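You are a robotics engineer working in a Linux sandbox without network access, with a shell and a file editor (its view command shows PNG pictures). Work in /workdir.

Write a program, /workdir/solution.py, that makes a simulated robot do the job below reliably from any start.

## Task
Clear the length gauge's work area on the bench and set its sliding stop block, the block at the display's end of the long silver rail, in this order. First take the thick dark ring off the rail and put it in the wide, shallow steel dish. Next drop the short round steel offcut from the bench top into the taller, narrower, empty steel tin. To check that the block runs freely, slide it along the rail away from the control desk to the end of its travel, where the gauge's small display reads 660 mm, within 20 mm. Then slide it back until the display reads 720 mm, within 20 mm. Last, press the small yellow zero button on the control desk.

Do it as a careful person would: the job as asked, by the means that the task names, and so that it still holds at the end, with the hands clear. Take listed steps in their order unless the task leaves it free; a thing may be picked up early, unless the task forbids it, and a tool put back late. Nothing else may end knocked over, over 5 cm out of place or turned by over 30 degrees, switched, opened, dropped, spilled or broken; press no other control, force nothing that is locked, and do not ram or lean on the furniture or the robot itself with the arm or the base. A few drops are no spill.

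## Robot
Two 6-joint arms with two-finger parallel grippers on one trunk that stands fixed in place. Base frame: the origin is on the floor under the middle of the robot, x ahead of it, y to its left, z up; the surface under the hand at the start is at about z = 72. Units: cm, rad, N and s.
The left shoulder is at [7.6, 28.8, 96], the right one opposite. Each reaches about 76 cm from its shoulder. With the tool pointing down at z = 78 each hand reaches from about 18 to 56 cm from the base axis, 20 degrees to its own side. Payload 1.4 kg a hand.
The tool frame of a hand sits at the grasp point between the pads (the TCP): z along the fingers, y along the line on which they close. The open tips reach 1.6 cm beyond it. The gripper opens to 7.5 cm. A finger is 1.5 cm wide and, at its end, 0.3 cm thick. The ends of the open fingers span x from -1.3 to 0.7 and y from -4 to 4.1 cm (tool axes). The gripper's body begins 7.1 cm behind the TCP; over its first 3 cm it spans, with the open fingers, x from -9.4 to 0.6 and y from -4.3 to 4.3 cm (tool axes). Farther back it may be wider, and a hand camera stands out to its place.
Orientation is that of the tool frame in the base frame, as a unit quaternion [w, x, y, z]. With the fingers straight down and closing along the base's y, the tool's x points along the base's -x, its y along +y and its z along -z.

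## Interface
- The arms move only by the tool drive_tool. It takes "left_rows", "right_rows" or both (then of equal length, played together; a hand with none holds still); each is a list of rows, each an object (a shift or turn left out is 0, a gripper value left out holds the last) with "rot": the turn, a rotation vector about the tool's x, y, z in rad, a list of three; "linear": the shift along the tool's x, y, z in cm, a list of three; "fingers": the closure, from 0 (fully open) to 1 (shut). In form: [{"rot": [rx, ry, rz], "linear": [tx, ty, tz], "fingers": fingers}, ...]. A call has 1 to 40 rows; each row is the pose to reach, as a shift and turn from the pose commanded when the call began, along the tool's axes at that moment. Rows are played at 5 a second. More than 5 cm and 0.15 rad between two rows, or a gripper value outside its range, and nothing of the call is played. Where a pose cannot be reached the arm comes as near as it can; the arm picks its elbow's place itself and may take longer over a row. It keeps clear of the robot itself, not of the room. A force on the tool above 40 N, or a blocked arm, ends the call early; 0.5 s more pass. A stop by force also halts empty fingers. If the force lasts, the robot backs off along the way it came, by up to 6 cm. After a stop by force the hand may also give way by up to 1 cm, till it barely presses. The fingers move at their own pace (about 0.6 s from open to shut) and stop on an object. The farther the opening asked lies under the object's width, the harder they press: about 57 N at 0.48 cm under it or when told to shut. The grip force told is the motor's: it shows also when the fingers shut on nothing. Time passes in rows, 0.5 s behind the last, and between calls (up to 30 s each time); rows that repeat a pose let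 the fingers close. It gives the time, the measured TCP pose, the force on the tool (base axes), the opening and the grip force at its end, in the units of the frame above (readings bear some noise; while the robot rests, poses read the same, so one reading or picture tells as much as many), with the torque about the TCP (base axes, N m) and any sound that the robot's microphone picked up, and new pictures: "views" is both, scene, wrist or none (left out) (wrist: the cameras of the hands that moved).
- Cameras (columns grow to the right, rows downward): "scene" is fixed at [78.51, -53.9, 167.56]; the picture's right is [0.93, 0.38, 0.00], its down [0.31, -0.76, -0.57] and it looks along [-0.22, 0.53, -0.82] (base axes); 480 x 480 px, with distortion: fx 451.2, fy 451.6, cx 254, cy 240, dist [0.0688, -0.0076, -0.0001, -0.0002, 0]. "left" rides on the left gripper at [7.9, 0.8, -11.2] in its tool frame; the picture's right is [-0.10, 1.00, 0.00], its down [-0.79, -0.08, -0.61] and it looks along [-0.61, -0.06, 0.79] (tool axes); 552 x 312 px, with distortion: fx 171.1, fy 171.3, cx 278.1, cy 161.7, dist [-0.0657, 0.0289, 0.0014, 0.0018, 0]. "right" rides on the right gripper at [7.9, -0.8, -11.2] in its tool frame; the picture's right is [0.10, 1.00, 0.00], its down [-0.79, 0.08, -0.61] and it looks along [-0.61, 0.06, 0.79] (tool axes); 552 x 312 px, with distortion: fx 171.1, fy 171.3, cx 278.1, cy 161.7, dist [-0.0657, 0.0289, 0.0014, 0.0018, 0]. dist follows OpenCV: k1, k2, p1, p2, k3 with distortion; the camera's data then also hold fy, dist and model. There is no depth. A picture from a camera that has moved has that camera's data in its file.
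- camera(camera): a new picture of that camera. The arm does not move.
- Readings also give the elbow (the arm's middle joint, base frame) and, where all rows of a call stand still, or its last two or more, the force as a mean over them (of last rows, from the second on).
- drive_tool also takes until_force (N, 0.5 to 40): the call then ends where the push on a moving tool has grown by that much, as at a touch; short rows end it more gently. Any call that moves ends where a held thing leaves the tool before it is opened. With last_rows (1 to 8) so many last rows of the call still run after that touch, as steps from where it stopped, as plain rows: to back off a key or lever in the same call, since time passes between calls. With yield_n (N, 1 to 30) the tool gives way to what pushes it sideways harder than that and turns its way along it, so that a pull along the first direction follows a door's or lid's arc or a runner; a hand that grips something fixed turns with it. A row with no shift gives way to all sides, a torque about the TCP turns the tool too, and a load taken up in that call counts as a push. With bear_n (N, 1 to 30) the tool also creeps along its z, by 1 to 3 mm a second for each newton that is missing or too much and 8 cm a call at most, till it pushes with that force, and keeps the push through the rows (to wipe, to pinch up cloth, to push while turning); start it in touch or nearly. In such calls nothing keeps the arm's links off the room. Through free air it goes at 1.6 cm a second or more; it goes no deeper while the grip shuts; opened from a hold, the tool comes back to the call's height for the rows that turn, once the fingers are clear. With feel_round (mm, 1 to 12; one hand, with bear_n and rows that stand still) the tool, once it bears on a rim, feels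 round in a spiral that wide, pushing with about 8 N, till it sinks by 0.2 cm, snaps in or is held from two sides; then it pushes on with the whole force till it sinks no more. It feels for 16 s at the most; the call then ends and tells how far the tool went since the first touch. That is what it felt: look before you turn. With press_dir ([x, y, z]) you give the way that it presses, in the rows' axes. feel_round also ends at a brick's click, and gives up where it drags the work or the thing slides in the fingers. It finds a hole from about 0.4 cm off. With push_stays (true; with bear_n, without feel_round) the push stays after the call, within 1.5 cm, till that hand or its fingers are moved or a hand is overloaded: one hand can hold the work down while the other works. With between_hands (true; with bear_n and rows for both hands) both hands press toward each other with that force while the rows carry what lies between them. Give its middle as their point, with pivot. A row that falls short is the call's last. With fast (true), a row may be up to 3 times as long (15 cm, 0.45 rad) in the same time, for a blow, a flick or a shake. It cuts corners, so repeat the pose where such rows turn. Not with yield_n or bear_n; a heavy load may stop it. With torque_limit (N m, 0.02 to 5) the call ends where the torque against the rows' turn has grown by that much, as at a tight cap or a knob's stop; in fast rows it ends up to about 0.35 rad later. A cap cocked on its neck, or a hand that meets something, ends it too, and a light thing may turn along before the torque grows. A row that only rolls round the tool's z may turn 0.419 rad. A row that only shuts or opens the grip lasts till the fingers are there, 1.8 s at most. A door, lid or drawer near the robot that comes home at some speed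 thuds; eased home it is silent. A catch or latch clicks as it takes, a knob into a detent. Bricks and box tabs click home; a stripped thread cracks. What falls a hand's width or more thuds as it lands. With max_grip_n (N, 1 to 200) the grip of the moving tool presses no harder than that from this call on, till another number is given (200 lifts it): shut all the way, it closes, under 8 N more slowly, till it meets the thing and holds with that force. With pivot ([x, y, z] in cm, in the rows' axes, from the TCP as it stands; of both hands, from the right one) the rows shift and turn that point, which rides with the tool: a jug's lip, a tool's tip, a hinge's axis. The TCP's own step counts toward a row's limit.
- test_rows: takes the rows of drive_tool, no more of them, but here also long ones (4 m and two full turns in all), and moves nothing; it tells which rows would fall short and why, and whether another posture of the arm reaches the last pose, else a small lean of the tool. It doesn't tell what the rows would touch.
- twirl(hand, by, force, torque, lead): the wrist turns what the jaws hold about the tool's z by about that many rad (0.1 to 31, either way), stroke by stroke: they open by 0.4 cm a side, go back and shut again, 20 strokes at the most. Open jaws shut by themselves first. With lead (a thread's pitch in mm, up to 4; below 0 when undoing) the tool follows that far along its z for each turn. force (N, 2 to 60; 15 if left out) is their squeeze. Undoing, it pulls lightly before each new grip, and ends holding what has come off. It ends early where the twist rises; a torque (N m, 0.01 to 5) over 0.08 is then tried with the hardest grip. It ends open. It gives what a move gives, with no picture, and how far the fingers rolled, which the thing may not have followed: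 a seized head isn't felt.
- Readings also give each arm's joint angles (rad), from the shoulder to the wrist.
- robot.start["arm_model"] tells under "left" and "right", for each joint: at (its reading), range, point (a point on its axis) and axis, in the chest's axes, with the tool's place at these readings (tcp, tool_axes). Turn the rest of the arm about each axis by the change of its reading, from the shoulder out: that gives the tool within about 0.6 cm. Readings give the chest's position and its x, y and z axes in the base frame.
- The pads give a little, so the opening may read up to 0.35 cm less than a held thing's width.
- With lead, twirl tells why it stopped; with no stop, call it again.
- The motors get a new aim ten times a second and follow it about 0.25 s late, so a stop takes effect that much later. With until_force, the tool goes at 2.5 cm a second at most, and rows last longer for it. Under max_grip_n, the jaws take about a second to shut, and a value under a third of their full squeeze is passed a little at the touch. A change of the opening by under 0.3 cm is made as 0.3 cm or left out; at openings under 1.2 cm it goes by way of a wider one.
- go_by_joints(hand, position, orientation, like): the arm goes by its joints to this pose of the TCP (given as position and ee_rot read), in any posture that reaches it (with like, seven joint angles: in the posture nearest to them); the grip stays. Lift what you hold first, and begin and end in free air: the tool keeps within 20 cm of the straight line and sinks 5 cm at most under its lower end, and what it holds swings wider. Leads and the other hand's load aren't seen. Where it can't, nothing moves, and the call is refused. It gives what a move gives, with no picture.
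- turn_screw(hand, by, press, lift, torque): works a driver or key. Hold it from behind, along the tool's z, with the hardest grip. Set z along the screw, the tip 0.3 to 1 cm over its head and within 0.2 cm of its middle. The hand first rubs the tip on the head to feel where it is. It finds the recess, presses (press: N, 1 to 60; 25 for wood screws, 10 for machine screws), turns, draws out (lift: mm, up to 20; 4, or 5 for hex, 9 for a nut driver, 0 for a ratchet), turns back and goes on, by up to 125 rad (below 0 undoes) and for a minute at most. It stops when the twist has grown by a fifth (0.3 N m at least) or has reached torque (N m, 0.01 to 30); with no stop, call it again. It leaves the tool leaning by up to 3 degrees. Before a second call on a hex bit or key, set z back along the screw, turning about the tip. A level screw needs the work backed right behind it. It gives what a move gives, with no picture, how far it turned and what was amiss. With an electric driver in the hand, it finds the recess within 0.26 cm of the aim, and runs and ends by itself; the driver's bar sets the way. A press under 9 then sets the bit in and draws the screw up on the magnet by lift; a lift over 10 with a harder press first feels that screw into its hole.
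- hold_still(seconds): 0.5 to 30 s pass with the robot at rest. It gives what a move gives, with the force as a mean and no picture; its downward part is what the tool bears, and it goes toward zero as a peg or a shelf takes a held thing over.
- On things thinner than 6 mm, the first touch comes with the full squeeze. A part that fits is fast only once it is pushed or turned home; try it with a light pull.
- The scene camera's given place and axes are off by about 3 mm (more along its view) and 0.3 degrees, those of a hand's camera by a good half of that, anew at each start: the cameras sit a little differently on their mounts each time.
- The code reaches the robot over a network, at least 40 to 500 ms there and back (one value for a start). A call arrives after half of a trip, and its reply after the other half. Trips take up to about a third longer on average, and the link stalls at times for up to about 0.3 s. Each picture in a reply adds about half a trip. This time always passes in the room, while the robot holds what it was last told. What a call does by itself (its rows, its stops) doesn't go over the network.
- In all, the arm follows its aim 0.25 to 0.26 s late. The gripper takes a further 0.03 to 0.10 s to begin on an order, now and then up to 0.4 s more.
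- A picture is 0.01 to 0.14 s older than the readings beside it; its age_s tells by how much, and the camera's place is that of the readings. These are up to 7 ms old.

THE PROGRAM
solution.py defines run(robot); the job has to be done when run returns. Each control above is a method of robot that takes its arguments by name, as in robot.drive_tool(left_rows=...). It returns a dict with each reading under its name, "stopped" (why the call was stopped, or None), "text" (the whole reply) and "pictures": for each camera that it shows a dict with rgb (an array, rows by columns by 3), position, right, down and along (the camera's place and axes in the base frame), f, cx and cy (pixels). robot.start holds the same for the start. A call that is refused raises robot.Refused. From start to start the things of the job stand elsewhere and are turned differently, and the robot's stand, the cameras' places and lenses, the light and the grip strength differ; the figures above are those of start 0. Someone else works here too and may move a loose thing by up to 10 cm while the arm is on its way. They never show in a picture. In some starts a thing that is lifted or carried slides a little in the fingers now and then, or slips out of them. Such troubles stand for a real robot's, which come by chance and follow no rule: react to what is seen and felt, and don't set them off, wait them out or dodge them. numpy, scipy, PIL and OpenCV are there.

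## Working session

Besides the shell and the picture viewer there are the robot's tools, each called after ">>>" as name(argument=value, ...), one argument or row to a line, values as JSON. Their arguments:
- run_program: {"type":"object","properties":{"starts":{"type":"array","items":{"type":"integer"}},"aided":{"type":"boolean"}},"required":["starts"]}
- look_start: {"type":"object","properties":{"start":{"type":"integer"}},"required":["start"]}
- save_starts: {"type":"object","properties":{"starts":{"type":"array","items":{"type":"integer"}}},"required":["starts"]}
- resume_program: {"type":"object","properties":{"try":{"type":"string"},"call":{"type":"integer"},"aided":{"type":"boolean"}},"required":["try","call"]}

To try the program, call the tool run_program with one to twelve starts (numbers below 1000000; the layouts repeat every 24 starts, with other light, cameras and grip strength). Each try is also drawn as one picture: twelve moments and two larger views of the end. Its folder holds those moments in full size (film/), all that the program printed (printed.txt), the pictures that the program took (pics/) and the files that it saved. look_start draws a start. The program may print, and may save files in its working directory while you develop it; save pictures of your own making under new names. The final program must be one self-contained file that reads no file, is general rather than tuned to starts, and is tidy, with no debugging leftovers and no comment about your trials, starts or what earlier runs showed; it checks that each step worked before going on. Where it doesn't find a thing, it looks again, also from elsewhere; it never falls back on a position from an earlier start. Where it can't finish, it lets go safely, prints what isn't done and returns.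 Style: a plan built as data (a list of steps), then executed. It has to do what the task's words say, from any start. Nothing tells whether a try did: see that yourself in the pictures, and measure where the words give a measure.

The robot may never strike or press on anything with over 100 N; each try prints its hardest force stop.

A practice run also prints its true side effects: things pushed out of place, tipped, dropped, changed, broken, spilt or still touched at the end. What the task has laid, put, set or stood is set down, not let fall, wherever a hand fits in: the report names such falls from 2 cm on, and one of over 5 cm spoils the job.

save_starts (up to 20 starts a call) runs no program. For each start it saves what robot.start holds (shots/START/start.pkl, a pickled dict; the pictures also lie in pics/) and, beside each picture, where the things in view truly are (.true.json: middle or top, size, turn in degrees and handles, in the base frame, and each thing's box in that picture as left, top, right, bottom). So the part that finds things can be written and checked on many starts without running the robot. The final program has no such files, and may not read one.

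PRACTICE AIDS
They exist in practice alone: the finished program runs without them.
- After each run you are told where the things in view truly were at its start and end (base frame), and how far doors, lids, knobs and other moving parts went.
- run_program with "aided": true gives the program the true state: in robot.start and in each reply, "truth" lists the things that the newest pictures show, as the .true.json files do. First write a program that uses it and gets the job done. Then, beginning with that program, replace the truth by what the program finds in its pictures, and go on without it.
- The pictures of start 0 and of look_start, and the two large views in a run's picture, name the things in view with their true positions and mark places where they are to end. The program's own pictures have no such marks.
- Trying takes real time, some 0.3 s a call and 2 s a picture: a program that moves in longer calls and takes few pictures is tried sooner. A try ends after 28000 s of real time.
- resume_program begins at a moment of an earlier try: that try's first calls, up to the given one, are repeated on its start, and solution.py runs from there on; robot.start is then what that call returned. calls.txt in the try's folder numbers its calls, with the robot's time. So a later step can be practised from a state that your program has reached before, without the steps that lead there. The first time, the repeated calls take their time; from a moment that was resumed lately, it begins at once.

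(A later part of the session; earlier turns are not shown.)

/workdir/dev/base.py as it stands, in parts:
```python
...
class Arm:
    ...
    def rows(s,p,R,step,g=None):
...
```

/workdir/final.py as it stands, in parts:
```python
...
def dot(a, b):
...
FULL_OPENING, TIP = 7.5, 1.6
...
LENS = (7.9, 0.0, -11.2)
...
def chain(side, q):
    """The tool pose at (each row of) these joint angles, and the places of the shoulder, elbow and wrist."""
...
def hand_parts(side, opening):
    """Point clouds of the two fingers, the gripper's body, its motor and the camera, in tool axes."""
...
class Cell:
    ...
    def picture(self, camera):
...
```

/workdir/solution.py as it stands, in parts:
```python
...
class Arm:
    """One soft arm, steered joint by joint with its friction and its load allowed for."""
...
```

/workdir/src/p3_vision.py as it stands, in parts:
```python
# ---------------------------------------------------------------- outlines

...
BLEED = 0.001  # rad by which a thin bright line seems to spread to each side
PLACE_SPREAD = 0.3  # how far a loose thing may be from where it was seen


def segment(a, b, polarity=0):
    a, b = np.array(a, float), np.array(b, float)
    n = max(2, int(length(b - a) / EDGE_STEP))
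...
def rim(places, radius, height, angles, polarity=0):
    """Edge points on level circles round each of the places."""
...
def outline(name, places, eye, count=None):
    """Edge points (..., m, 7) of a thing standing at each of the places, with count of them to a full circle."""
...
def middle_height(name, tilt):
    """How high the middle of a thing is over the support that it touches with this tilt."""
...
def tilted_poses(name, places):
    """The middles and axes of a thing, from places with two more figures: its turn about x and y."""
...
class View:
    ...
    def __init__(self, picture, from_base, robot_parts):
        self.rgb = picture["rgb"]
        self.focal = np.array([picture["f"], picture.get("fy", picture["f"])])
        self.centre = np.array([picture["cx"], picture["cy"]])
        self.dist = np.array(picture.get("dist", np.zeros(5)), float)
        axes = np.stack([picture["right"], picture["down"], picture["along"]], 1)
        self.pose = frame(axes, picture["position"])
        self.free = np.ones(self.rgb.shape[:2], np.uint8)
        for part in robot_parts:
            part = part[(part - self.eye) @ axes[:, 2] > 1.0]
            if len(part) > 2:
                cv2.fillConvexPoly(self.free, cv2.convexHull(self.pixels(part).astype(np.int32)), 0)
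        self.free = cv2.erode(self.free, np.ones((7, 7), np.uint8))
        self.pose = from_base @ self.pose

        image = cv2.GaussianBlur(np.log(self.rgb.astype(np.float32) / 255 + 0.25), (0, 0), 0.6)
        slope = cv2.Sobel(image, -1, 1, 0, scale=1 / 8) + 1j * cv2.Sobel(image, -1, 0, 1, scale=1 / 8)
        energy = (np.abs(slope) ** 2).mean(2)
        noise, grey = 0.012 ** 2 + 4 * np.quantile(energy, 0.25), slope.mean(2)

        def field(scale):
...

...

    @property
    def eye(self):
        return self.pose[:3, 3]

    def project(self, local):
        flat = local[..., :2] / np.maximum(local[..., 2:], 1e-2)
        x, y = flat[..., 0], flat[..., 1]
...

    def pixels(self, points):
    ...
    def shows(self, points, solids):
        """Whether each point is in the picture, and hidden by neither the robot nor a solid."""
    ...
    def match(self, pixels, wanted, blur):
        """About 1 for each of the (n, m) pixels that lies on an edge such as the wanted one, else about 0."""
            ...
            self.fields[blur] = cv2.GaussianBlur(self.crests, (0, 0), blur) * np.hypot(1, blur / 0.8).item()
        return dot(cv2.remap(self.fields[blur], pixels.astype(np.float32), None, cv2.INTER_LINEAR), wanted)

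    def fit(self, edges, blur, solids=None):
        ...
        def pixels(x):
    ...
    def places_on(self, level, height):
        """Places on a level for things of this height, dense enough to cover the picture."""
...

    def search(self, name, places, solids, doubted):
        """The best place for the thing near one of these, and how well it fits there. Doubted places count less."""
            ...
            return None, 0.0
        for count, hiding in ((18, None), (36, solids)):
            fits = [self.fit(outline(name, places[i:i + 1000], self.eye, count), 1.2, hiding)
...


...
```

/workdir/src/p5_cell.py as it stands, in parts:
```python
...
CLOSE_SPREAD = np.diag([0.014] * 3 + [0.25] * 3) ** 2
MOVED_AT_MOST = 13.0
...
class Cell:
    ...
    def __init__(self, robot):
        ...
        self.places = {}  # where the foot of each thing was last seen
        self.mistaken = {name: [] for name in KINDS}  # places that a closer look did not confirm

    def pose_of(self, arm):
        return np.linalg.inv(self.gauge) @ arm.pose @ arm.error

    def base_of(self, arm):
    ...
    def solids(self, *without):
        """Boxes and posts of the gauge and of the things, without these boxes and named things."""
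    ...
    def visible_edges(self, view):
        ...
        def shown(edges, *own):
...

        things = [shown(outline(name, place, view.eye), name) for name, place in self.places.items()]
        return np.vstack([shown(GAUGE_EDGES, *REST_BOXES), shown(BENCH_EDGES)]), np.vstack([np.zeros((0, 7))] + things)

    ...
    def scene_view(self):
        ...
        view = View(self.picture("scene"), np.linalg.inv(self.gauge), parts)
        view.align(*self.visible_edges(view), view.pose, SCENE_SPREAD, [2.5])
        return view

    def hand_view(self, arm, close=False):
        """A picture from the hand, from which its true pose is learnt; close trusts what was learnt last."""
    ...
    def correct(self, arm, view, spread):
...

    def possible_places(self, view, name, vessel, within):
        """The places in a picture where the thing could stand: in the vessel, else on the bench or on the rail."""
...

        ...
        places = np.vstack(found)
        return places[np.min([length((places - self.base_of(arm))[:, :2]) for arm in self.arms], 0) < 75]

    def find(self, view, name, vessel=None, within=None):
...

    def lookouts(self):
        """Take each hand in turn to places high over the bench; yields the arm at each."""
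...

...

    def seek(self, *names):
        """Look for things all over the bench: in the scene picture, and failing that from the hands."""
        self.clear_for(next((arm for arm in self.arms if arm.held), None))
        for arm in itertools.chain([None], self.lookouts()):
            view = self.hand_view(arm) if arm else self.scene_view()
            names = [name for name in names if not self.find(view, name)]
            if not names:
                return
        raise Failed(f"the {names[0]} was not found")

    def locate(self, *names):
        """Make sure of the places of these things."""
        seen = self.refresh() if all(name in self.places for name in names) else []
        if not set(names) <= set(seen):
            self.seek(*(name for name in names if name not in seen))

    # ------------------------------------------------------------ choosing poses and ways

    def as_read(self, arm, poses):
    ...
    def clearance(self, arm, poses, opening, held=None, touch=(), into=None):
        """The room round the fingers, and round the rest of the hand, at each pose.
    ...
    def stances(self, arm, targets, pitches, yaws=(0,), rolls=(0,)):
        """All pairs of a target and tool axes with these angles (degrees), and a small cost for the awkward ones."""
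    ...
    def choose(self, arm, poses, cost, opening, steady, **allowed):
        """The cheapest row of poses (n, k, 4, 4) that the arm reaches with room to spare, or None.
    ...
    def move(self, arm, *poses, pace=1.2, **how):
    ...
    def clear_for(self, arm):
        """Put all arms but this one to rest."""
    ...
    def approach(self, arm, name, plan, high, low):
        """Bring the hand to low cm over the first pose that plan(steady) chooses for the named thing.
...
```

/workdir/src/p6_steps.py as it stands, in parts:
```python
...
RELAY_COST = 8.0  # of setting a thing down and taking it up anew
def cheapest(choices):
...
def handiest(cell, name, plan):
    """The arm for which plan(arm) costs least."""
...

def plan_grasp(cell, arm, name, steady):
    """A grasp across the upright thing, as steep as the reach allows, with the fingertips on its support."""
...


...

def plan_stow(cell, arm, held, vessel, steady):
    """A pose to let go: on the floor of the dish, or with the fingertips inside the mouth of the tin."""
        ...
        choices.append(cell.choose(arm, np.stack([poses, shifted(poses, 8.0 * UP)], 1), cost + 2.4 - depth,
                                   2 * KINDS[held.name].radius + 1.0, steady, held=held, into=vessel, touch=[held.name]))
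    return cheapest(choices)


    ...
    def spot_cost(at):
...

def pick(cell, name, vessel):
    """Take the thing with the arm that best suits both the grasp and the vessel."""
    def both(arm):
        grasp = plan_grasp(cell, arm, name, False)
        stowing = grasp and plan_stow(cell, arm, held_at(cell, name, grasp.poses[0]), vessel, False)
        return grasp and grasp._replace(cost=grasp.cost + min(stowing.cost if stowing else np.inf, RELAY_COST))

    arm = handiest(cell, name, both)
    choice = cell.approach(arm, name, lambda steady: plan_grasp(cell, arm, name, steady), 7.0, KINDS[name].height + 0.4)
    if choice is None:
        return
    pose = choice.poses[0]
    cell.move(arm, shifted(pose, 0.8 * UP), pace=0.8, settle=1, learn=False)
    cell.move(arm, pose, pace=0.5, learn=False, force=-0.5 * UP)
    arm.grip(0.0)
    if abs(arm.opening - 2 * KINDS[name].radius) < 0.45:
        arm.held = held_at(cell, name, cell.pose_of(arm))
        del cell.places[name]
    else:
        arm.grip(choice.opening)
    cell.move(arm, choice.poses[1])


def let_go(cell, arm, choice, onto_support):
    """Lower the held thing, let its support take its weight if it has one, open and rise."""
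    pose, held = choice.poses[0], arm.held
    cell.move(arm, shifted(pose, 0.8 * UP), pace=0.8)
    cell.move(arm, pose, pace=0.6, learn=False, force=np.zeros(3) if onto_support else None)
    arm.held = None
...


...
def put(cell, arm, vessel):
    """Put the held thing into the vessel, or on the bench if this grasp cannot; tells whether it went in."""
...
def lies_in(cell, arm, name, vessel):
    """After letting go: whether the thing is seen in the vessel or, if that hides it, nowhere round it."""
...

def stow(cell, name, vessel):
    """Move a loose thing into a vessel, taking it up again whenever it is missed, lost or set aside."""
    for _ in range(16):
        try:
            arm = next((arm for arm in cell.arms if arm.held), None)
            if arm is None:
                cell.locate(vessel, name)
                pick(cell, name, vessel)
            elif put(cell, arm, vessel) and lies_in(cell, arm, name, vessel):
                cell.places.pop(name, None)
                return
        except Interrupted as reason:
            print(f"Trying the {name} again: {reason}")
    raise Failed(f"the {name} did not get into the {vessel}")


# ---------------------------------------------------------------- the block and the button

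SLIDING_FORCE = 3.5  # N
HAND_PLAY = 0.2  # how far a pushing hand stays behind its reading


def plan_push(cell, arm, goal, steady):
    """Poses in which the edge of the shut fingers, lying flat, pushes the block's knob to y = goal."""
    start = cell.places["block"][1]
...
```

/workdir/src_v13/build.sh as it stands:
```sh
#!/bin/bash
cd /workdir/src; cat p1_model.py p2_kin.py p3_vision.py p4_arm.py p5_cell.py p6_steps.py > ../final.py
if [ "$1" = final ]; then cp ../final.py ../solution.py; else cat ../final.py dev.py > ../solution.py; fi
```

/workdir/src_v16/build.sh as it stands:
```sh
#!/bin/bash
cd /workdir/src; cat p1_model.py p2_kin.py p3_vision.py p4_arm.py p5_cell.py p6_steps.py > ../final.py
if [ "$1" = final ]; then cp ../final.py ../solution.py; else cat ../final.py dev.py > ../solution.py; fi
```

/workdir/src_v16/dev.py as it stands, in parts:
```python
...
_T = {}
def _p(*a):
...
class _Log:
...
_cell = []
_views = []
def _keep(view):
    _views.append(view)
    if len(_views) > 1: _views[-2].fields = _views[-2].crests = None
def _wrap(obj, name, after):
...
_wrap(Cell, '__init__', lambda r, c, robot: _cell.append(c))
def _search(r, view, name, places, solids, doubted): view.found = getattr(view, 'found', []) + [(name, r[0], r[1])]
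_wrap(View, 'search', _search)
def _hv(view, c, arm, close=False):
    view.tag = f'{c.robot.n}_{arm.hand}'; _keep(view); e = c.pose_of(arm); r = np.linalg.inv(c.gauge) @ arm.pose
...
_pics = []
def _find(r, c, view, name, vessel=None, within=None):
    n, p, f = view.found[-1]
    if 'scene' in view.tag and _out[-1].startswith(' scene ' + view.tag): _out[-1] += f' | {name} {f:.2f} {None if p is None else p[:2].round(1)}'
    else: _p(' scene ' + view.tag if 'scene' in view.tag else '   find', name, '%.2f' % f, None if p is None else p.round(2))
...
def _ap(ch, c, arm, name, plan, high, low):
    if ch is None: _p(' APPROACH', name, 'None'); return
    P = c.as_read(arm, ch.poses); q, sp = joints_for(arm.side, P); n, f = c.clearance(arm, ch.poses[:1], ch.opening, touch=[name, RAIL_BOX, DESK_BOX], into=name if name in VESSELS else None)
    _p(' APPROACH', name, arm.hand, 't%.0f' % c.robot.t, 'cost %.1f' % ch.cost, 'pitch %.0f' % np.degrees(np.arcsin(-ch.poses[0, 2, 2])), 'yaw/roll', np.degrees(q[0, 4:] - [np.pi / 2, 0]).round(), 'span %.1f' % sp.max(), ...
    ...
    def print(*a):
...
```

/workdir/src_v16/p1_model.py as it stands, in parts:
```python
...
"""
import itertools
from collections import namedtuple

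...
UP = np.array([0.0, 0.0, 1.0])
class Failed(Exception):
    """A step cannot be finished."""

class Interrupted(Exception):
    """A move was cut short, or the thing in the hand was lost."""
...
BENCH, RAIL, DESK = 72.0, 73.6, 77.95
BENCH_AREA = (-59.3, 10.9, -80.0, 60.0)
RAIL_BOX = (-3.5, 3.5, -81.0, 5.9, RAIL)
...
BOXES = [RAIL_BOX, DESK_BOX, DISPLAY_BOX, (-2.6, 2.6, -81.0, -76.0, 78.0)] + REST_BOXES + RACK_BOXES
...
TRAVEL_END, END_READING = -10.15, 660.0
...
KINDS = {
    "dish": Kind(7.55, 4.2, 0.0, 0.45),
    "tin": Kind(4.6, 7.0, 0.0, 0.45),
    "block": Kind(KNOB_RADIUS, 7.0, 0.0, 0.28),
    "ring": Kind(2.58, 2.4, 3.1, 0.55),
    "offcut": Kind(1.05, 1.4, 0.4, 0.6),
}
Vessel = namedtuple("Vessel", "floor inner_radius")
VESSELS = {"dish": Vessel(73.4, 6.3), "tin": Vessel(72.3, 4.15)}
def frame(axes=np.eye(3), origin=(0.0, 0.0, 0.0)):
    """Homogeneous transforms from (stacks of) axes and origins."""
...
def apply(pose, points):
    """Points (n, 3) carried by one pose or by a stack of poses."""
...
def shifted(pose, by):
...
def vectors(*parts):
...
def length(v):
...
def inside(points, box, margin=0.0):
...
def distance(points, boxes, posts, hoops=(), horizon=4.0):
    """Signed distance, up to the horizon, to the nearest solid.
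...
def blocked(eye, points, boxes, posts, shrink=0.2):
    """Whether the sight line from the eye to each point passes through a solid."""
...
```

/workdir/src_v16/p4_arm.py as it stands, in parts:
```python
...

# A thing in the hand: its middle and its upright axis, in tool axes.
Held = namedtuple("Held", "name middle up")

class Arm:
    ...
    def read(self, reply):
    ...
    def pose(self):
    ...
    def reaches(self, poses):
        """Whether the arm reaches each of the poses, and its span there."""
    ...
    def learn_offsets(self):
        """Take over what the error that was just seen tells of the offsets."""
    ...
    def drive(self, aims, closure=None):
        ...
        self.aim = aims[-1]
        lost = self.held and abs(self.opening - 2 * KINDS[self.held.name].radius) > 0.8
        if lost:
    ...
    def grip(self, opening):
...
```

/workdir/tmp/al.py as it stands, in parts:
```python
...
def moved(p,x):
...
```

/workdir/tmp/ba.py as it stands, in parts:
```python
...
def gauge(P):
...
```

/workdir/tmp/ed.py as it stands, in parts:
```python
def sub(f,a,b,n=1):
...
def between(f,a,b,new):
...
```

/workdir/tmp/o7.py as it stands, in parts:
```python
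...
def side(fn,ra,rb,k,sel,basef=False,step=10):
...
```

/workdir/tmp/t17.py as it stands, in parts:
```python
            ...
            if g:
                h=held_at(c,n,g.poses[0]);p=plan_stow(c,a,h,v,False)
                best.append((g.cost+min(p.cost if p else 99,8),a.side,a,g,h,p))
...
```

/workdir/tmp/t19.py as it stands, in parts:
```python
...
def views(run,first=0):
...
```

View /workdir/tmp/a.png

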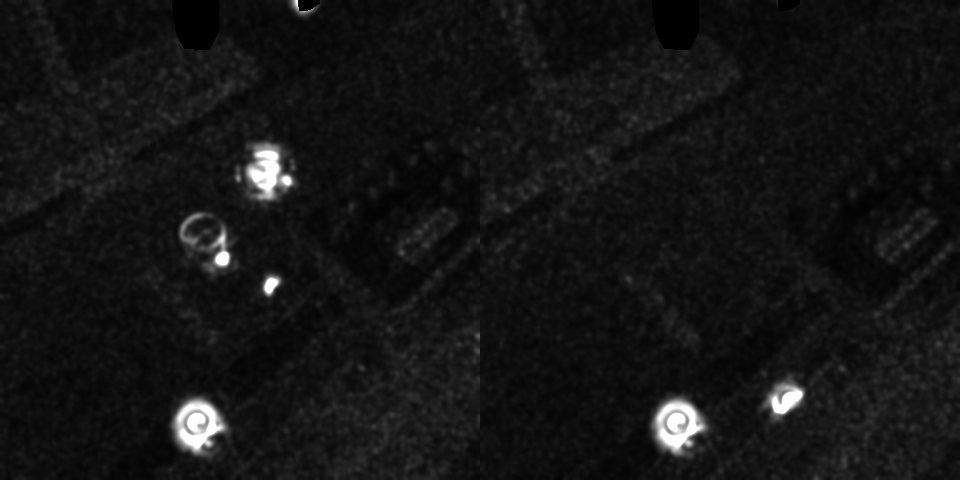

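```bash
cd /workdir/src; python3 - <<'E'
exec(open('../tmp/ed.py').read())
sub('p1_model.py','import itertools\n','import copy\nimport itertools\n')
sub('p1_model.py','''class Interrupted(Exception):''','''class NotFound(Failed):
    """A thing is seen nowhere."""


class Interrupted(Exception):''')
sub('p3_vision.py','''PLACE_SPREAD = 0.3  # how far a loose thing may be from where it was seen
''','''PLACE_SPREAD = 0.3  # how far a loose thing may be from where it was seen
# The turns about x and y to try for a thing that has fallen: upright, leaning and lying on its side.
TILTS = np.array([(0.0, 0.0)] + [(tilt * np.cos(way), tilt * np.sin(way)) for tilt, whole in ((0.5, 2), (np.pi / 2, 1))
                                 for way in np.arange(6) * whole * np.pi / 6])
''')
sub('p3_vision.py','''    @property
    def eye(self):''','''    def since(self, earlier):
        """This view with only the edges that an earlier one of the same fixed camera does not have."""
        new = copy.copy(self)
        new.crests, new.fields = self.crests - earlier.crests, {0.0: self.fields[0.0] - earlier.fields[0.0]}
        return new

    @property
    def eye(self):''')
# ---- arm
sub('p4_arm.py','''# A thing in the hand: its middle and its upright axis, in tool axes.
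Held = namedtuple("Held", "name middle up")''','''# A thing in the hand: its middle and its own axis, in tool axes, and its width between the fingers.
Held = namedtuple("Held", "name middle axis width")''')
sub('p4_arm.py','abs(self.opening - 2 * KINDS[self.held.name].radius) > 0.8','abs(self.opening - self.held.width) > 0.8')
# ---- cell
sub('p5_cell.py','''        self.mistaken =''','''        self.tilts = {}  # the turns about x and y of the things that may have fallen over
        self.first_scene = None
        self.mistaken =''')
sub('p5_cell.py','''        things = [shown(outline(name, place, view.eye), name) for name, place in self.places.items()]
''','''        things = [shown(outline(name, np.r_[place, self.tilts.get(name, [])], view.eye), name)
                  for name, place in self.places.items()]
''')
sub('p5_cell.py','''SCENE_SPREAD, [2.5])
        return view''','''SCENE_SPREAD, [2.5])
        self.first_scene = self.first_scene or view
        return view''')
between('p5_cell.py','    def possible_places','    def lookouts','''    def possible_places(self, view, name, vessel, within, fallen):
        """The places in a picture where the thing could be: in the vessel, else on the bench or on the gauge."""
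        def on(level, middle, radius):
            places = view.places_on(level, kind.height)
            return places[length((places - middle)[:, :2]) < radius] if radius else places

        kind, found = KINDS[name], []
        if name == "block":
            return vectors(0.0, np.arange(TRAVEL_END - 1, 1, 0.1), RAIL)
        if vessel:
            return on(VESSELS[vessel].floor, self.places[vessel], VESSELS[vessel].inner_radius - kind.radius + 0.5)
        boxes, posts = self.solids(name, *SMALL_THINGS)
        for support in [(*BENCH_AREA, BENCH)] + (BOXES if fallen else [RAIL_BOX] if name == "ring" else []):
            places = on(support[-1], self.places.get(name), within)
            places = places[inside(places, support)]
            room = distance(places + 0.1 * UP, [box for box in boxes if box[-1] > support[-1]], posts, horizon=9.0)
            found.append(places[room > (0.3 if fallen else 0.8 * kind.radius)])
        places = np.vstack(found)
        places = places[np.min([length((places - self.base_of(arm))[:, :2]) for arm in self.arms], 0) < 75]
        return np.c_[np.repeat(places, len(TILTS), 0), np.tile(TILTS, (len(places), 1))] if fallen else places

    def find(self, view, name, vessel=None, within=None, fallen=False):
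        """Look for a thing in a picture, within so many cm of its last place; note its place if it is seen."""
        place, fit = view.search(name, self.possible_places(view, name, vessel, within, fallen),
                                 self.solids(name, vessel), [] if within else self.mistaken[name])
        # Less will do in a vessel, among new edges, and where the best place far and wide is the old one.
        expected = vessel or (fallen and not within) or (
            fit and within == MOVED_AT_MOST and length(place - self.places[name]) < 1.0)
        seen = fit >= KINDS[name].sure * (0.7 if expected else 1.0)
        if seen:
            self.forget(name)
            self.places[name] = place[:3]
            if fallen:
                self.tilts[name] = place[3:]
        return seen

    def forget(self, name):
        self.places.pop(name, None)
        self.tilts.pop(name, None)

    def follow(self, view, name):
        """Look for a thing where it was, then as far off as it may have been moved."""
        if name in self.tilts:
            return self.find(view, name, within=1.5, fallen=True)
        return self.find(view, name, within=1.0) or self.find(view, name, within=MOVED_AT_MOST)

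    def refresh(self):
        """Bring the places of the upright things that the scene camera sees up to date; gives their names."""
        view = self.scene_view()
        return [name for name, place in list(self.places.items()) if name not in self.tilts
                and view.shows(outline(name, place, view.eye, 18)[:, :3], self.solids(name)).mean() > 0.7
                and self.follow(view, name)]

    def sight(self, arm, name, close=False):
        """Look at a thing from the hand, to learn where it is from there. Tells whether its place is sure."""
        view = self.hand_view(arm, close)
        seen = name in self.places and self.follow(view, name)
        self.correct(arm, view, CLOSE_SPREAD)
        if seen:
            self.find(view, name, within=1.0, fallen=name in self.tilts)
        if close and view.quality > 0.6:
            arm.learn_offsets()
        return seen or (name in ("block", "button", *self.tilts) and view.quality > 0.5)

''')
between('p5_cell.py','    def seek(self','    def locate(self','''    def seek(self, *names):
        """Look for things all over the bench: in the scene picture, and failing that from the hands.

        Where the scene has changed since the start, a small thing is looked for in any pose.
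        """
        self.clear_for(self.carrier)
        for arm in itertools.chain([None], self.lookouts()):
            view = self.hand_view(arm) if arm else self.scene_view()
            if not arm and view is not self.first_scene:
                names = [name for name in names if name not in SMALL_THINGS
                         or not self.find(view.since(self.first_scene), name, fallen=True)]
            names = [name for name in names if not self.find(view, name)]
            if not names:
                return
        raise NotFound(f"the {names[0]} was not found")

''')
sub('p5_cell.py','''    def pose_of(self, arm):''','''    @property
    def carrier(self):
        return next((arm for arm in self.arms if arm.held), None)

    def pose_of(self, arm):''')
sub('p1_model.py','''Vessel = namedtuple''','''SMALL_THINGS = ("ring", "offcut")
Vessel = namedtuple''')
# ---- steps
between('p6_steps.py','def plan_grasp(','def plan_stow(','''def pose_of_thing(cell, name):
    return tilted_poses(name, np.r_[cell.places[name], cell.tilts.get(name, (0.0, 0.0))])


def plan_grasp(cell, arm, name, steady):
    """A grasp across the thing, as steep as the reach allows, with the fingertips on its support.

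    Its poses are one in which the fingers come down clear of what stands by, one over that, and the grasp itself.
    """
    kind, place = KINDS[name], cell.places[name]
    touch = [name] + [box for box in BOXES if abs(box[-1] - place[2]) < 0.01]
    targets, axes, cost = cell.stances(arm, [place], np.r_[24:50:2, 50:91:5], range(-30, 31, 6),
                                       (0, -8, 8, -16, 16, -30, 30, -45, 45, -60, 60, -75, 75, -90, 90))
    slope, pitch = np.abs(axes[:, 2, 1]), np.degrees(np.arcsin(-axes[:, 2, 2]))
    cost = np.where(slope < 0.27, cost + 25 * slope ** 2 + 0.02 * np.abs(pitch - 72), np.inf)
    if name in cell.tilts:
        skew = (axes[:, :, 1] @ pose_of_thing(cell, name)[:3, 2]) ** 2
        cost += 12.0 * skew * (1 - skew) + skew
    across = np.cross(UP, axes[:, :, 1])
    choices = []
    for slack, aside in ((1.2, 0.0), (0.7, 0.0), (0.7, 0.35), (0.7, -0.35)):
        opening = min(2 * (kind.radius + slack + 0.3 * (name in cell.tilts)), FULL_OPENING)
        origins = targets - axes @ [0.0, 0.0, 0.45] + aside * across
        origins[:, 2] = place[2] - (axes[:, 2] @ np.vstack(hand_parts(arm.side, opening)[:2]).T).min(1)
        poses = frame(axes, origins)
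        lenses = apply(poses, [LENS]) + np.outer([kind.height, 7.0], UP)
        hidden = blocked(place + kind.height / 2 * UP, lenses, *cell.solids(name), shrink=-0.5) @ [0.7, 3.0]
        choices.append(cell.choose(arm, np.stack([poses, shifted(poses, 7.0 * UP)], 1),
                                   cost + hidden + 1.2 - slack + 5 * abs(aside), opening, steady, touch=touch))
    grasp = cheapest(choices)
    if grasp is None:
        return None
    steps = np.linspace(-1.5, 1.5, 11)
    entries = shifted(grasp.poses[0], np.outer(steps, np.cross(UP, grasp.poses[0][:3, 1])))
    near, far = cell.clearance(arm, entries, grasp.opening, touch=touch)
    merit = np.minimum(near, 1.1) + np.minimum(far, 1.5) - 0.25 * np.abs(steps)
    entry = entries[np.argmax(np.where(arm.reaches(cell.as_read(arm, entries))[0], merit, -np.inf))]
    return grasp._replace(poses=np.array([entry, shifted(entry, 7.0 * UP), grasp.poses[0]]))


def held_at(cell, name, pose, width):
    """How the thing sits in a hand that closes on it at this pose."""
    seat = np.linalg.inv(pose) @ pose_of_thing(cell, name)
    by_faces = abs(width - KINDS[name].height) < abs(width - 2 * KINDS[name].radius)
    axis = np.array([0.0, 1.0, 0.0]) if by_faces else seat[:3, 2] * [1, 1e-3, 1]
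    return Held(name, seat[:3, 3] * [1, 0, 1], axis / length(axis), width)


def plan_set_down(cell, arm, held, spots, steady, into=None, spot_cost=lambda spots: 0.0):
    """A pose in which the held thing stands on one of the spots, about as level as this grasp lets it."""
    yaws, rolls = (range(-24, 25, 6), (0, -12, 12)) if into else ((0,), (0,))
    targets, axes, cost = cell.stances(arm, spots, range(30, 91, 4), yaws, rolls)
    tilt = np.arccos(np.minimum(np.abs(axes[:, 2] @ held.axis), 1.0))
    poses = frame(axes, targets + middle_height(held.name, tilt)[:, None] * UP - axes @ held.middle)
    tilt -= tilt.min()
    cost = cost + 8 * np.minimum(tilt, 0.8) ** 2 + spot_cost(targets)
    return cell.choose(arm, np.stack([poses, shifted(poses, 8.0 * UP)], 1), cost, held.width + 1.4, steady,
                       held=held, into=into, touch=[held.name])


''')
sub('p6_steps.py','2 * KINDS[held.name].radius + 1.0, steady','held.width + 1.0, steady')
between('p6_steps.py','def pick(','def let_go(','''def pick(cell, name, vessel):
    """Take the thing with the arm that best suits both the grasp and the vessel."""
    def both(arm):
        grasp = plan_grasp(cell, arm, name, False)
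        stowing = grasp and plan_stow(cell, arm, held_at(cell, name, grasp.poses[2], widths[0]), vessel, False)
        return grasp and grasp._replace(cost=grasp.cost + min(stowing.cost if stowing else np.inf, RELAY_COST))

    kind = KINDS[name]
    widths = [2 * kind.radius] + [kind.height] * (name in cell.tilts)
    arm = handiest(cell, name, both)
    low = 2 * middle_height(name, length(cell.tilts.get(name, np.zeros(2)))) + 0.6
    choice = cell.approach(arm, name, lambda steady: plan_grasp(cell, arm, name, steady), 7.0, low)
    if choice is None:
        return
    entry, above, grasp = choice.poses
    cell.move(arm, shifted(entry, 0.8 * UP), pace=0.8, settle=1, learn=False)
    cell.move(arm, shifted(entry, 0.3 * UP), grasp, pace=0.5, learn=False, force=-0.5 * UP)
    if (cell.pose_of(arm) - grasp)[2, 3] < 0.5 * kind.height:
        arm.grip(0.0)
        if min(abs(arm.opening - width) for width in widths) < 0.45:
            arm.held = held_at(cell, name, cell.pose_of(arm), arm.opening)
            cell.forget(name)
        else:
            arm.grip(choice.opening)
    cell.move(arm, shifted(entry, 1.5 * UP), above)


''')
between('p6_steps.py','def stow(','# ------','''def stow(cell, name, vessel):
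    """Move a loose thing into a vessel, taking it up again whenever it is missed, lost or set aside."""
    lost_over_vessel = False
    for _ in range(16):
        arm = cell.carrier
        try:
            if arm is None:
                cell.locate(vessel, name)
                pick(cell, name, vessel)
            elif put(cell, arm, vessel) and lies_in(cell, arm, name, vessel):
                return cell.forget(name)
        except Interrupted as reason:
            print(f"Trying the {name} again: {reason}")
            lost_over_vessel = arm and not arm.held and (
                length(cell.pose_of(arm)[:2, 3] - cell.places[vessel][:2]) < KINDS[vessel].radius + 4.0)
        except NotFound:
            if not lost_over_vessel:
                raise
            print(f"The {name} fell over the {vessel} and is seen nowhere outside it")
            return cell.forget(name)
    raise Failed(f"the {name} did not get into the {vessel}")


''')
# ---- dev
sub('dev.py','if len(_views) > 1: _views[-2]','if len(_views) > 2: _views[-2]')
sub('dev.py','def _find(r, c, view, name, vessel=None, within=None):','def _find(r, c, view, name, vessel=None, within=None, fallen=False):')
sub('dev.py',"view.found = getattr(view, 'found', []) + [(name, r[0], r[1])]","view.found.append((name, r[0], r[1]))")
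sub('dev.py',"_wrap(View, 'search', _search)","_wrap(View, 'search', _search)\n_wrap(View, '__init__', lambda r, v, *a: setattr(v, 'found', []))")
sub('dev.py',"{None if p is None else p[:2].round(1)}'","{None if p is None else (p if fallen else p[:2]).round(1)}'")
sub('dev.py',"n, f = c.clearance(arm, ch.poses[:1],","n, f = c.clearance(arm, ch.poses[::2][:2 if name in SMALL_THINGS else 1],")
E
./build.sh; cd ../tmp; sed -i 's/h=held_at(c,n,g.poses\[0\])/h=held_at(c,n,g.poses[2],2*KINDS[n].radius)/' t5.py t17.py; python3 t5.py 0 24 | grep -v '^   '; cat > t21.py <<'E'
from t19 import *
for run,name in (('019_start80','offcut'),('017_start80','ring')):
    first=None
    for c,v in views(run):
        if 'scene' not in v.tag: continue
        if first is None: first=v;continue
        d=v.since(first);t0=time.time();out=[]
        for n in ('ring','offcut'):
            out+=[n,*d.search(n,c.possible_places(d,n,None,None,True),c.solids(n),[])]
        print(run,v.tag,*out,'%.1f'%(time.time()-t0),flush=True)
E
python3 t21.py
```

```text
0 R c1.0 p40 y0 r-0 d50.4 n4.0 f2.6 > R c0.2 p50 y0 r0 d47.8 n1.4 f4.0 | L c0.1 p65 y0 r0 d48.4 n3.8 f4.0 > L c0.0 p66 y0 r0 d35.5 n1.2 f4.0 0.3s
1 R c0.6 p42 y0 r0 d49.7 n4.0 f3.2 > R c0.5 p46 y5 r5 d50.1 n1.0 f3.4 | L c0.0 p70 y0 r0 d49.7 n4.0 f4.0 > L c0.1 p66 y-5 r-12 d26.8 n1.2 f3.7 0.3s
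2 R c0.0 p70 y0 r-0 d43.4 n2.9 f4.0 > R c0.0 p70 y0 r-0 d41.7 n1.8 f4.0 | R c0.0 p70 y0 r0 d30.1 n4.0 f4.0 > R c0.2 p82 y-2 r-12 d28.5 n1.1 f3.5 0.3s
3 R c0.7 p40 y0 r-0 d50.1 n4.0 f2.6 > R c2.6 p38 y0 r0 d50.1 n0.6 f2.0 | L c2.3 p46 y19 r13 d50.3 n0.9 f3.0 > L c0.0 p66 y0 r0 d33.5 n1.3 f4.0 0.4s
4 R c0.9 p40 y0 r-0 d50.4 n4.0 f2.6 > R c3.2 p38 y0 r-0 d50.6 n0.6 f2.0 | L c0.0 p70 y0 r-0 d45.0 n4.0 f3.2 > L c0.1 p66 y0 r0 d34.1 n1.2 f4.0 0.3s
5 R c6.2 p38 y-27 r-39 d49.8 n0.3 f3.4 > R c0.2 p38 y0 r0 d49.9 n1.1 f2.8 | L c0.5 p50 y-9 r-11 d49.1 n1.9 f3.5 > L c0.1 p66 y0 r-0 d38.1 n1.2 f4.0 0.3s
6 R c0.0 p70 y0 r-0 d42.5 n3.5 f4.0 > R c0.0 p70 y0 r0 d45.6 n1.8 f4.0 | R c0.0 p70 y0 r0 d26.4 n1.5 f4.0 > R c0.5 p82 y1 r-26 d24.9 n1.0 f3.1 0.3s
7 R c4.6 p34 y-29 r-38 d50.3 n0.8 f2.3 > R c0.1 p42 y0 r0 d45.9 n1.4 f3.8 | L c0.0 p70 y0 r0 d46.4 n4.0 f4.0 > L c0.1 p66 y0 r-0 d40.6 n1.2 f4.0 0.3s
8 R c2.2 p38 y-6 r3 d50.5 n1.3 f2.5 > R c0.1 p46 y0 r0 d49.2 n1.4 f3.9 | L c8.6 p46 y10 r10 d44.5 n0.1 f2.4 > L c0.0 p66 y0 r-0 d42.5 n1.2 f4.0 0.5s
9 R c0.6 p44 y0 r-0 d49.4 n4.0 f3.7 > R c0.4 p50 y0 r0 d50.4 n1.3 f3.9 | R c9.2 p40 y10 r25 d50.5 n0.5 f1.5 > R c0.0 p58 y0 r-0 d49.0 n1.2 f4.0 0.4s
10 R c0.7 p40 y0 r-0 d49.7 n4.0 f2.6 > R c0.2 p50 y4 r5 d46.1 n1.4 f2.9 | L c0.1 p65 y0 r-0 d48.4 n4.0 f3.9 > L c0.0 p66 y0 r-0 d35.9 n1.2 f4.0 0.3s
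11 R c1.0 p38 y0 r-8 d49.8 n3.2 f2.7 > R c5.7 p34 y0 r-0 d50.3 n0.4 f1.5 | L c0.0 p70 y0 r0 d49.5 n3.5 f4.0 > L c0.1 p66 y0 r-0 d42.2 n1.2 f4.0 0.3s
12 R c1.0 p38 y0 r-8 d49.9 n4.0 f2.7 > R c2.3 p38 y0 r0 d50.7 n0.8 f2.3 | L c4.4 p46 y10 r10 d41.5 n0.7 f2.7 > L c0.0 p66 y0 r-0 d48.0 n1.2 f4.0 0.4s
13 R c0.6 p42 y0 r0 d49.7 n3.7 f3.2 > R c12.8 p30 y25 r15 d51.1 n0.5 f0.4 | L c0.0 p70 y0 r0 d39.9 n4.0 f3.5 > L c0.2 p82 y-2 r-11 d27.8 n1.1 f3.3 0.3s
14 R c0.6 p42 y0 r0 d49.7 n4.0 f3.2 > R c2.3 p38 y0 r0 d49.6 n0.7 f2.1 | L c0.2 p60 y0 r-0 d49.9 n4.0 f4.0 > L c0.1 p66 y0 r-0 d43.0 n1.2 f4.0 0.3s
15 R c0.6 p42 y0 r0 d50.1 n4.0 f3.2 > R c0.2 p50 y0 r0 d47.0 n1.3 f3.9 | R c0.0 p70 y0 r-0 d42.2 n1.5 f4.0 > R c0.2 p62 y0 r0 d49.6 n1.1 f4.0 0.4s
16 R c0.6 p44 y0 r-0 d49.8 n4.0 f3.7 > R c0.5 p46 y5 r5 d50.0 n0.9 f2.9 | L c0.2 p60 y0 r-0 d48.2 n2.2 f4.0 > L c0.1 p66 y0 r-0 d29.3 n1.2 f4.0 0.4s
17 R c0.6 p44 y0 r0 d49.8 n4.0 f3.7 > R c0.0 p50 y0 r0 d44.5 n1.3 f3.9 | R c1.8 p80 y4 r111 d50.5 n1.8 f4.0 > R c0.0 p66 y0 r-0 d31.2 n1.3 f4.0 0.5s
18 R c1.0 p38 y0 r-8 d50.1 n4.0 f2.7 > R c0.1 p46 y0 r-0 d43.3 n1.4 f3.9 | R c0.6 p55 y-11 r-24 d49.1 n1.5 f2.8 > R c0.0 p66 y0 r0 d43.7 n1.3 f4.0 0.4s
19 R c1.0 p38 y0 r-8 d50.0 n2.0 f2.7 > R c0.1 p46 y0 r0 d47.3 n1.4 f3.9 | L c0.3 p80 y2 r4 d49.3 n2.6 f2.7 > L c0.1 p66 y0 r0 d36.1 n1.2 f4.0 0.3s
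20 R c0.6 p42 y0 r-0 d49.4 n4.0 f3.2 > R c5.1 p34 y0 r0 d50.0 n0.6 f1.2 | L c0.0 p70 y0 r0 d48.4 n2.3 f3.1 > L c0.1 p66 y0 r-0 d50.0 n1.2 f4.0 0.3s
21 R c0.7 p40 y0 r-0 d49.9 n4.0 f2.6 > R c0.2 p50 y0 r-0 d45.2 n1.4 f4.0 | R c0.0 p70 y0 r0 d47.9 n3.8 f4.0 > R c0.1 p66 y0 r-0 d31.4 n1.2 f4.0 0.3s
22 R c0.6 p42 y0 r0 d49.5 n2.8 f3.2 > R c0.2 p50 y0 r-0 d43.8 n1.3 f3.9 | L c0.1 p65 y0 r-0 d48.9 n3.3 f3.5 > L c0.0 p66 y0 r-0 d40.9 n1.2 f4.0 0.3s
23 R c0.6 p42 y0 r-0 d49.8 n4.0 f3.2 > R c0.4 p46 y0 r0 d49.0 n1.0 f3.4 | R c4.5 p50 y-21 r-27 d50.3 n1.0 f1.4 > R c0.3 p62 y0 r0 d49.0 n1.0 f4.0 0.6s
019_start80 5_scene ring [-50.28  18.44  72.    -1.22   1.17] 0.22158281654635278 offcut [-53.77  20.89  72.    -1.26   1.03] 0.3897030634338402 19.3
019_start80 7_scene ring [-18.22 -30.43  72.     0.11   0.43] 0.4790051236066942 offcut [-18.6  -28.45  72.     1.61  -0.24] 0.6591843172424282 17.8
019_start80 20_scene ring [  2.33 -29.23  73.6    0.08   0.26] 0.4284854573006366 offcut [  5.3  -32.4   72.     0.11   0.29] 0.530234466018811 19.9
019_start80 32_scene ring [  2.21 -29.3   73.6    0.08   0.26] 0.382510330514588 offcut [  5.21 -32.48  72.     0.09   0.25] 0.6110127597604196 19.6
019_start80 37_scene ring [  2.38 -29.2   73.6    0.08   0.26] 0.4398204020690197 offcut [  5.23 -32.4   72.     0.09   0.25] 0.5836476337846161 19.5
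019_start80 48_scene ring [-26.5   12.05  72.    -0.98   1.45] 0.5854004109087291 offcut [  5.34 -32.45  72.     0.11   0.29] 0.5347485988386153 19.4
019_start80 50_scene ring [-25.48  10.67  72.    -0.98   1.45] 0.5598953455492973 offcut [  5.24 -32.49  72.     0.11   0.26] 0.5985227554655335 18.3
019_start80 64_scene ring [-11.75  -3.63  72.    -0.75   1.57] 0.49307702049679675 offcut [-23.15  -6.18  72.     1.5    0.58] 0.7357375678373509 18.2
017_start80 5_scene ring [-50.3   18.39  72.    -1.22   1.17] 0.22784556344479973 offcut [-53.74  20.84  72.    -1.26   1.03] 0.38300303158615645 18.1
017_start80 7_scene ring [-16.56 -28.7   72.    -1.5    0.47] 0.517848502100327 offcut [-18.13 -27.59  72.    -1.5    0.58] 0.7279399612252397 17.3
017_start80 19_scene ring [  2.33 -29.19  73.6    0.08   0.26] 0.4280145777612252 offcut [  5.23 -32.39  72.     0.09   0.25] 0.5634724189492991 19.2
```

```bash
cd /workdir/src; python3 - <<'E'
exec(open('../tmp/ed.py').read())
between('p3_vision.py','    def since(self','    @property\n    def eye','''    def since(self, earlier):
        """This view with only what is new since an earlier one of the same fixed camera."""
        change = self.image.mean(2) - earlier.image.mean(2)
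        change = cv2.GaussianBlur(np.abs(change - cv2.GaussianBlur(change, (0, 0), 6.0)), (0, 0), 2.0)
        new = copy.copy(self)
        new.earlier = earlier
        new.free = self.free * cv2.dilate(np.uint8(change > 4.5 * np.median(change)), np.ones((5, 5)))
        return new

''')
sub('p3_vision.py','''        self.rgb = picture["rgb"]
''','''        self.rgb, self.earlier = picture["rgb"], None
''')
sub('p3_vision.py','''        image = cv2.GaussianBlur(np.log(self.rgb''','''        self.image = cv2.GaussianBlur(np.log(self.rgb''')
sub('p3_vision.py','''cv2.Sobel(image, -1, 1, 0, scale=1 / 8) + 1j * cv2.Sobel(image, -1, 0, 1, scale=1 / 8)''','''(cv2.Sobel(self.image, -1, 1, 0) + 1j * cv2.Sobel(self.image, -1, 0, 1)) / 8''')
sub('p3_vision.py','''        return dot(cv2.remap(self.fields[blur], pixels.astype(np.float32), None, cv2.INTER_LINEAR), wanted)
''','''        found = dot(cv2.remap(self.fields[blur], pixels.astype(np.float32), None, cv2.INTER_LINEAR), wanted)
        return found - np.maximum(self.earlier.match(pixels, wanted, blur), 0) if self.earlier else found
''')
sub('dev.py','_views[-2].fields = _views[-2].crests = None','_views[-2].fields = _views[-2].crests = _views[-2].image = None')
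E
./build.sh; cd ../tmp; python3 t21.py
```

```text
019_start80 5_scene ring None 0.0 offcut None 0.0 6.5
019_start80 7_scene ring [-17.44 -26.85  72.     1.57  -0.28] 0.46272588692209227 offcut [-18.9  -28.44  72.     1.64  -0.17] 0.6286129493689923 9.8
019_start80 20_scene ring [  3.6  -29.79  72.     0.65   1.68] 0.28399668351300417 offcut [  5.24 -29.9   72.     0.54   1.71] 0.32478995486899237 8.9
019_start80 32_scene ring [  4.12 -29.26  73.6    0.53   1.71] 0.292865086722528 offcut [  5.27 -33.73  72.    -0.4    1.71] 0.31163499269183487 9.0
019_start80 37_scene ring [  3.91 -29.87  73.6    0.6    1.68] 0.2908868312171143 offcut [  5.24 -29.98  72.     0.68   1.68] 0.322993319836309 9.4
019_start80 48_scene ring [-25.64  10.71  72.    -0.89   1.57] 0.3265157027514379 offcut [-12.93   3.15  72.     0.36   0.21] 0.22447290336967995 9.0
019_start80 50_scene ring [-25.63  10.52  72.    -0.86   1.61] 0.3621202409089973 offcut [  5.23 -33.43  72.    -0.4    1.71] 0.2916107356706814 8.4
019_start80 64_scene ring [-11.35  -4.01  72.    -0.86   1.47] 0.3294135710537613 offcut [-23.5   -6.13  72.    -0.07  -0.07] 0.5488131698174973 8.8
017_start80 5_scene ring None 0.0 offcut None 0.0 6.2
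017_start80 7_scene ring [-17.22 -25.95  72.     1.57  -0.31] 0.4897885764058608 offcut [-18.13 -27.6   72.    -1.5    0.58] 0.6084247940285541 9.4
017_start80 19_scene ring [  5.18 -33.11  72.     0.72   1.64] 0.31508301443622194 offcut [  5.34 -33.43  72.    -0.4    1.71] 0.30156442999555655 9.7
```

```bash
cd /workdir/src; python3 - <<'E'
exec(open('../tmp/ed.py').read())
sub('p5_cell.py','''        places = places[np.min([length((places - self.base_of(arm))[:, :2]) for arm in self.arms], 0) < 75]
        return np.c_[np.repeat(places, len(TILTS), 0), np.tile(TILTS, (len(places), 1))] if fallen else places
''','''        return places[np.min([length((places - self.base_of(arm))[:, :2]) for arm in self.arms], 0) < 75]
''')
sub('p5_cell.py','[] if within else self.mistaken[name])','[] if within else self.mistaken[name], fallen)')
between('p3_vision.py','    def search(self','        for count, hiding','''    def search(self, name, places, solids, doubted, fallen):
        """The best place for the thing near one of these, and how well it fits there. Doubted places count less.

        For a thing that may have fallen over, its tilt is sought too and is given behind the place.
        """
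        corners = rim(places, KINDS[name].radius, KINDS[name].height * np.array([1, 0, 1, 0]), np.arange(4) * 1.6)
        places = places[self.shows(corners[..., :3], solids).any(1)]
        if not len(places):
            return None, 0.0
        if fallen:
            places = np.c_[np.repeat(places, len(TILTS), 0), np.tile(TILTS, (len(places), 1))]
''')
sub('dev.py','solids, doubted): view','solids, doubted, fallen): view')
E
cat > drop.py <<'E'

# ======== drop test: open the fingers once per thing somewhere on its carry
PLAN = PLAN[:3]
_dropped = []
_drive = Arm.drive
def _dropdrive(arm, aims, closure=None):
    if arm.held and arm.held.name not in _dropped and closure is None:
        rng = np.random.default_rng(int(abs(arm.robot.start['left_position'][0] * 1e4 + arm.robot.start['right_force'][0] * 1e2)) + len(arm.held.name))
        key = 'n' + arm.held.name
        left = _T.setdefault(key, int(rng.integers(10, 50 if arm.held.name == 'ring' else 30)))
        if left < len(aims):
            _dropped.append(arm.held.name)
            r = arm.robot; c = 1 - min(arm.held.width + 1.6, 7.5) / 7.5; k = max(left, 0)
            class _R:
                Refused = r.Refused; n = r.n; go_by_joints = staticmethod(r.go_by_joints)
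                def drive_tool(s, **kw):
                    (h, rows), = kw.items()
                    return r.drive_tool(**{h: rows[:k] + [dict(x, fingers=c) for x in rows[k:]]})
            arm.robot = _R()
            try: _drive(arm, (list(aims) + [aims[-1]] * 3)[:min(k + 3, 40)])
            finally:
                arm.robot = r; _p('DROP at', _cell[0].pose_of(arm)[:3, 3])
            return
        _T[key] = left - len(aims)
    _drive(arm, aims, closure)
Arm.drive = _dropdrive
E
./build.sh; cat drop.py >> ../solution.py
```

```text
(no output)
```

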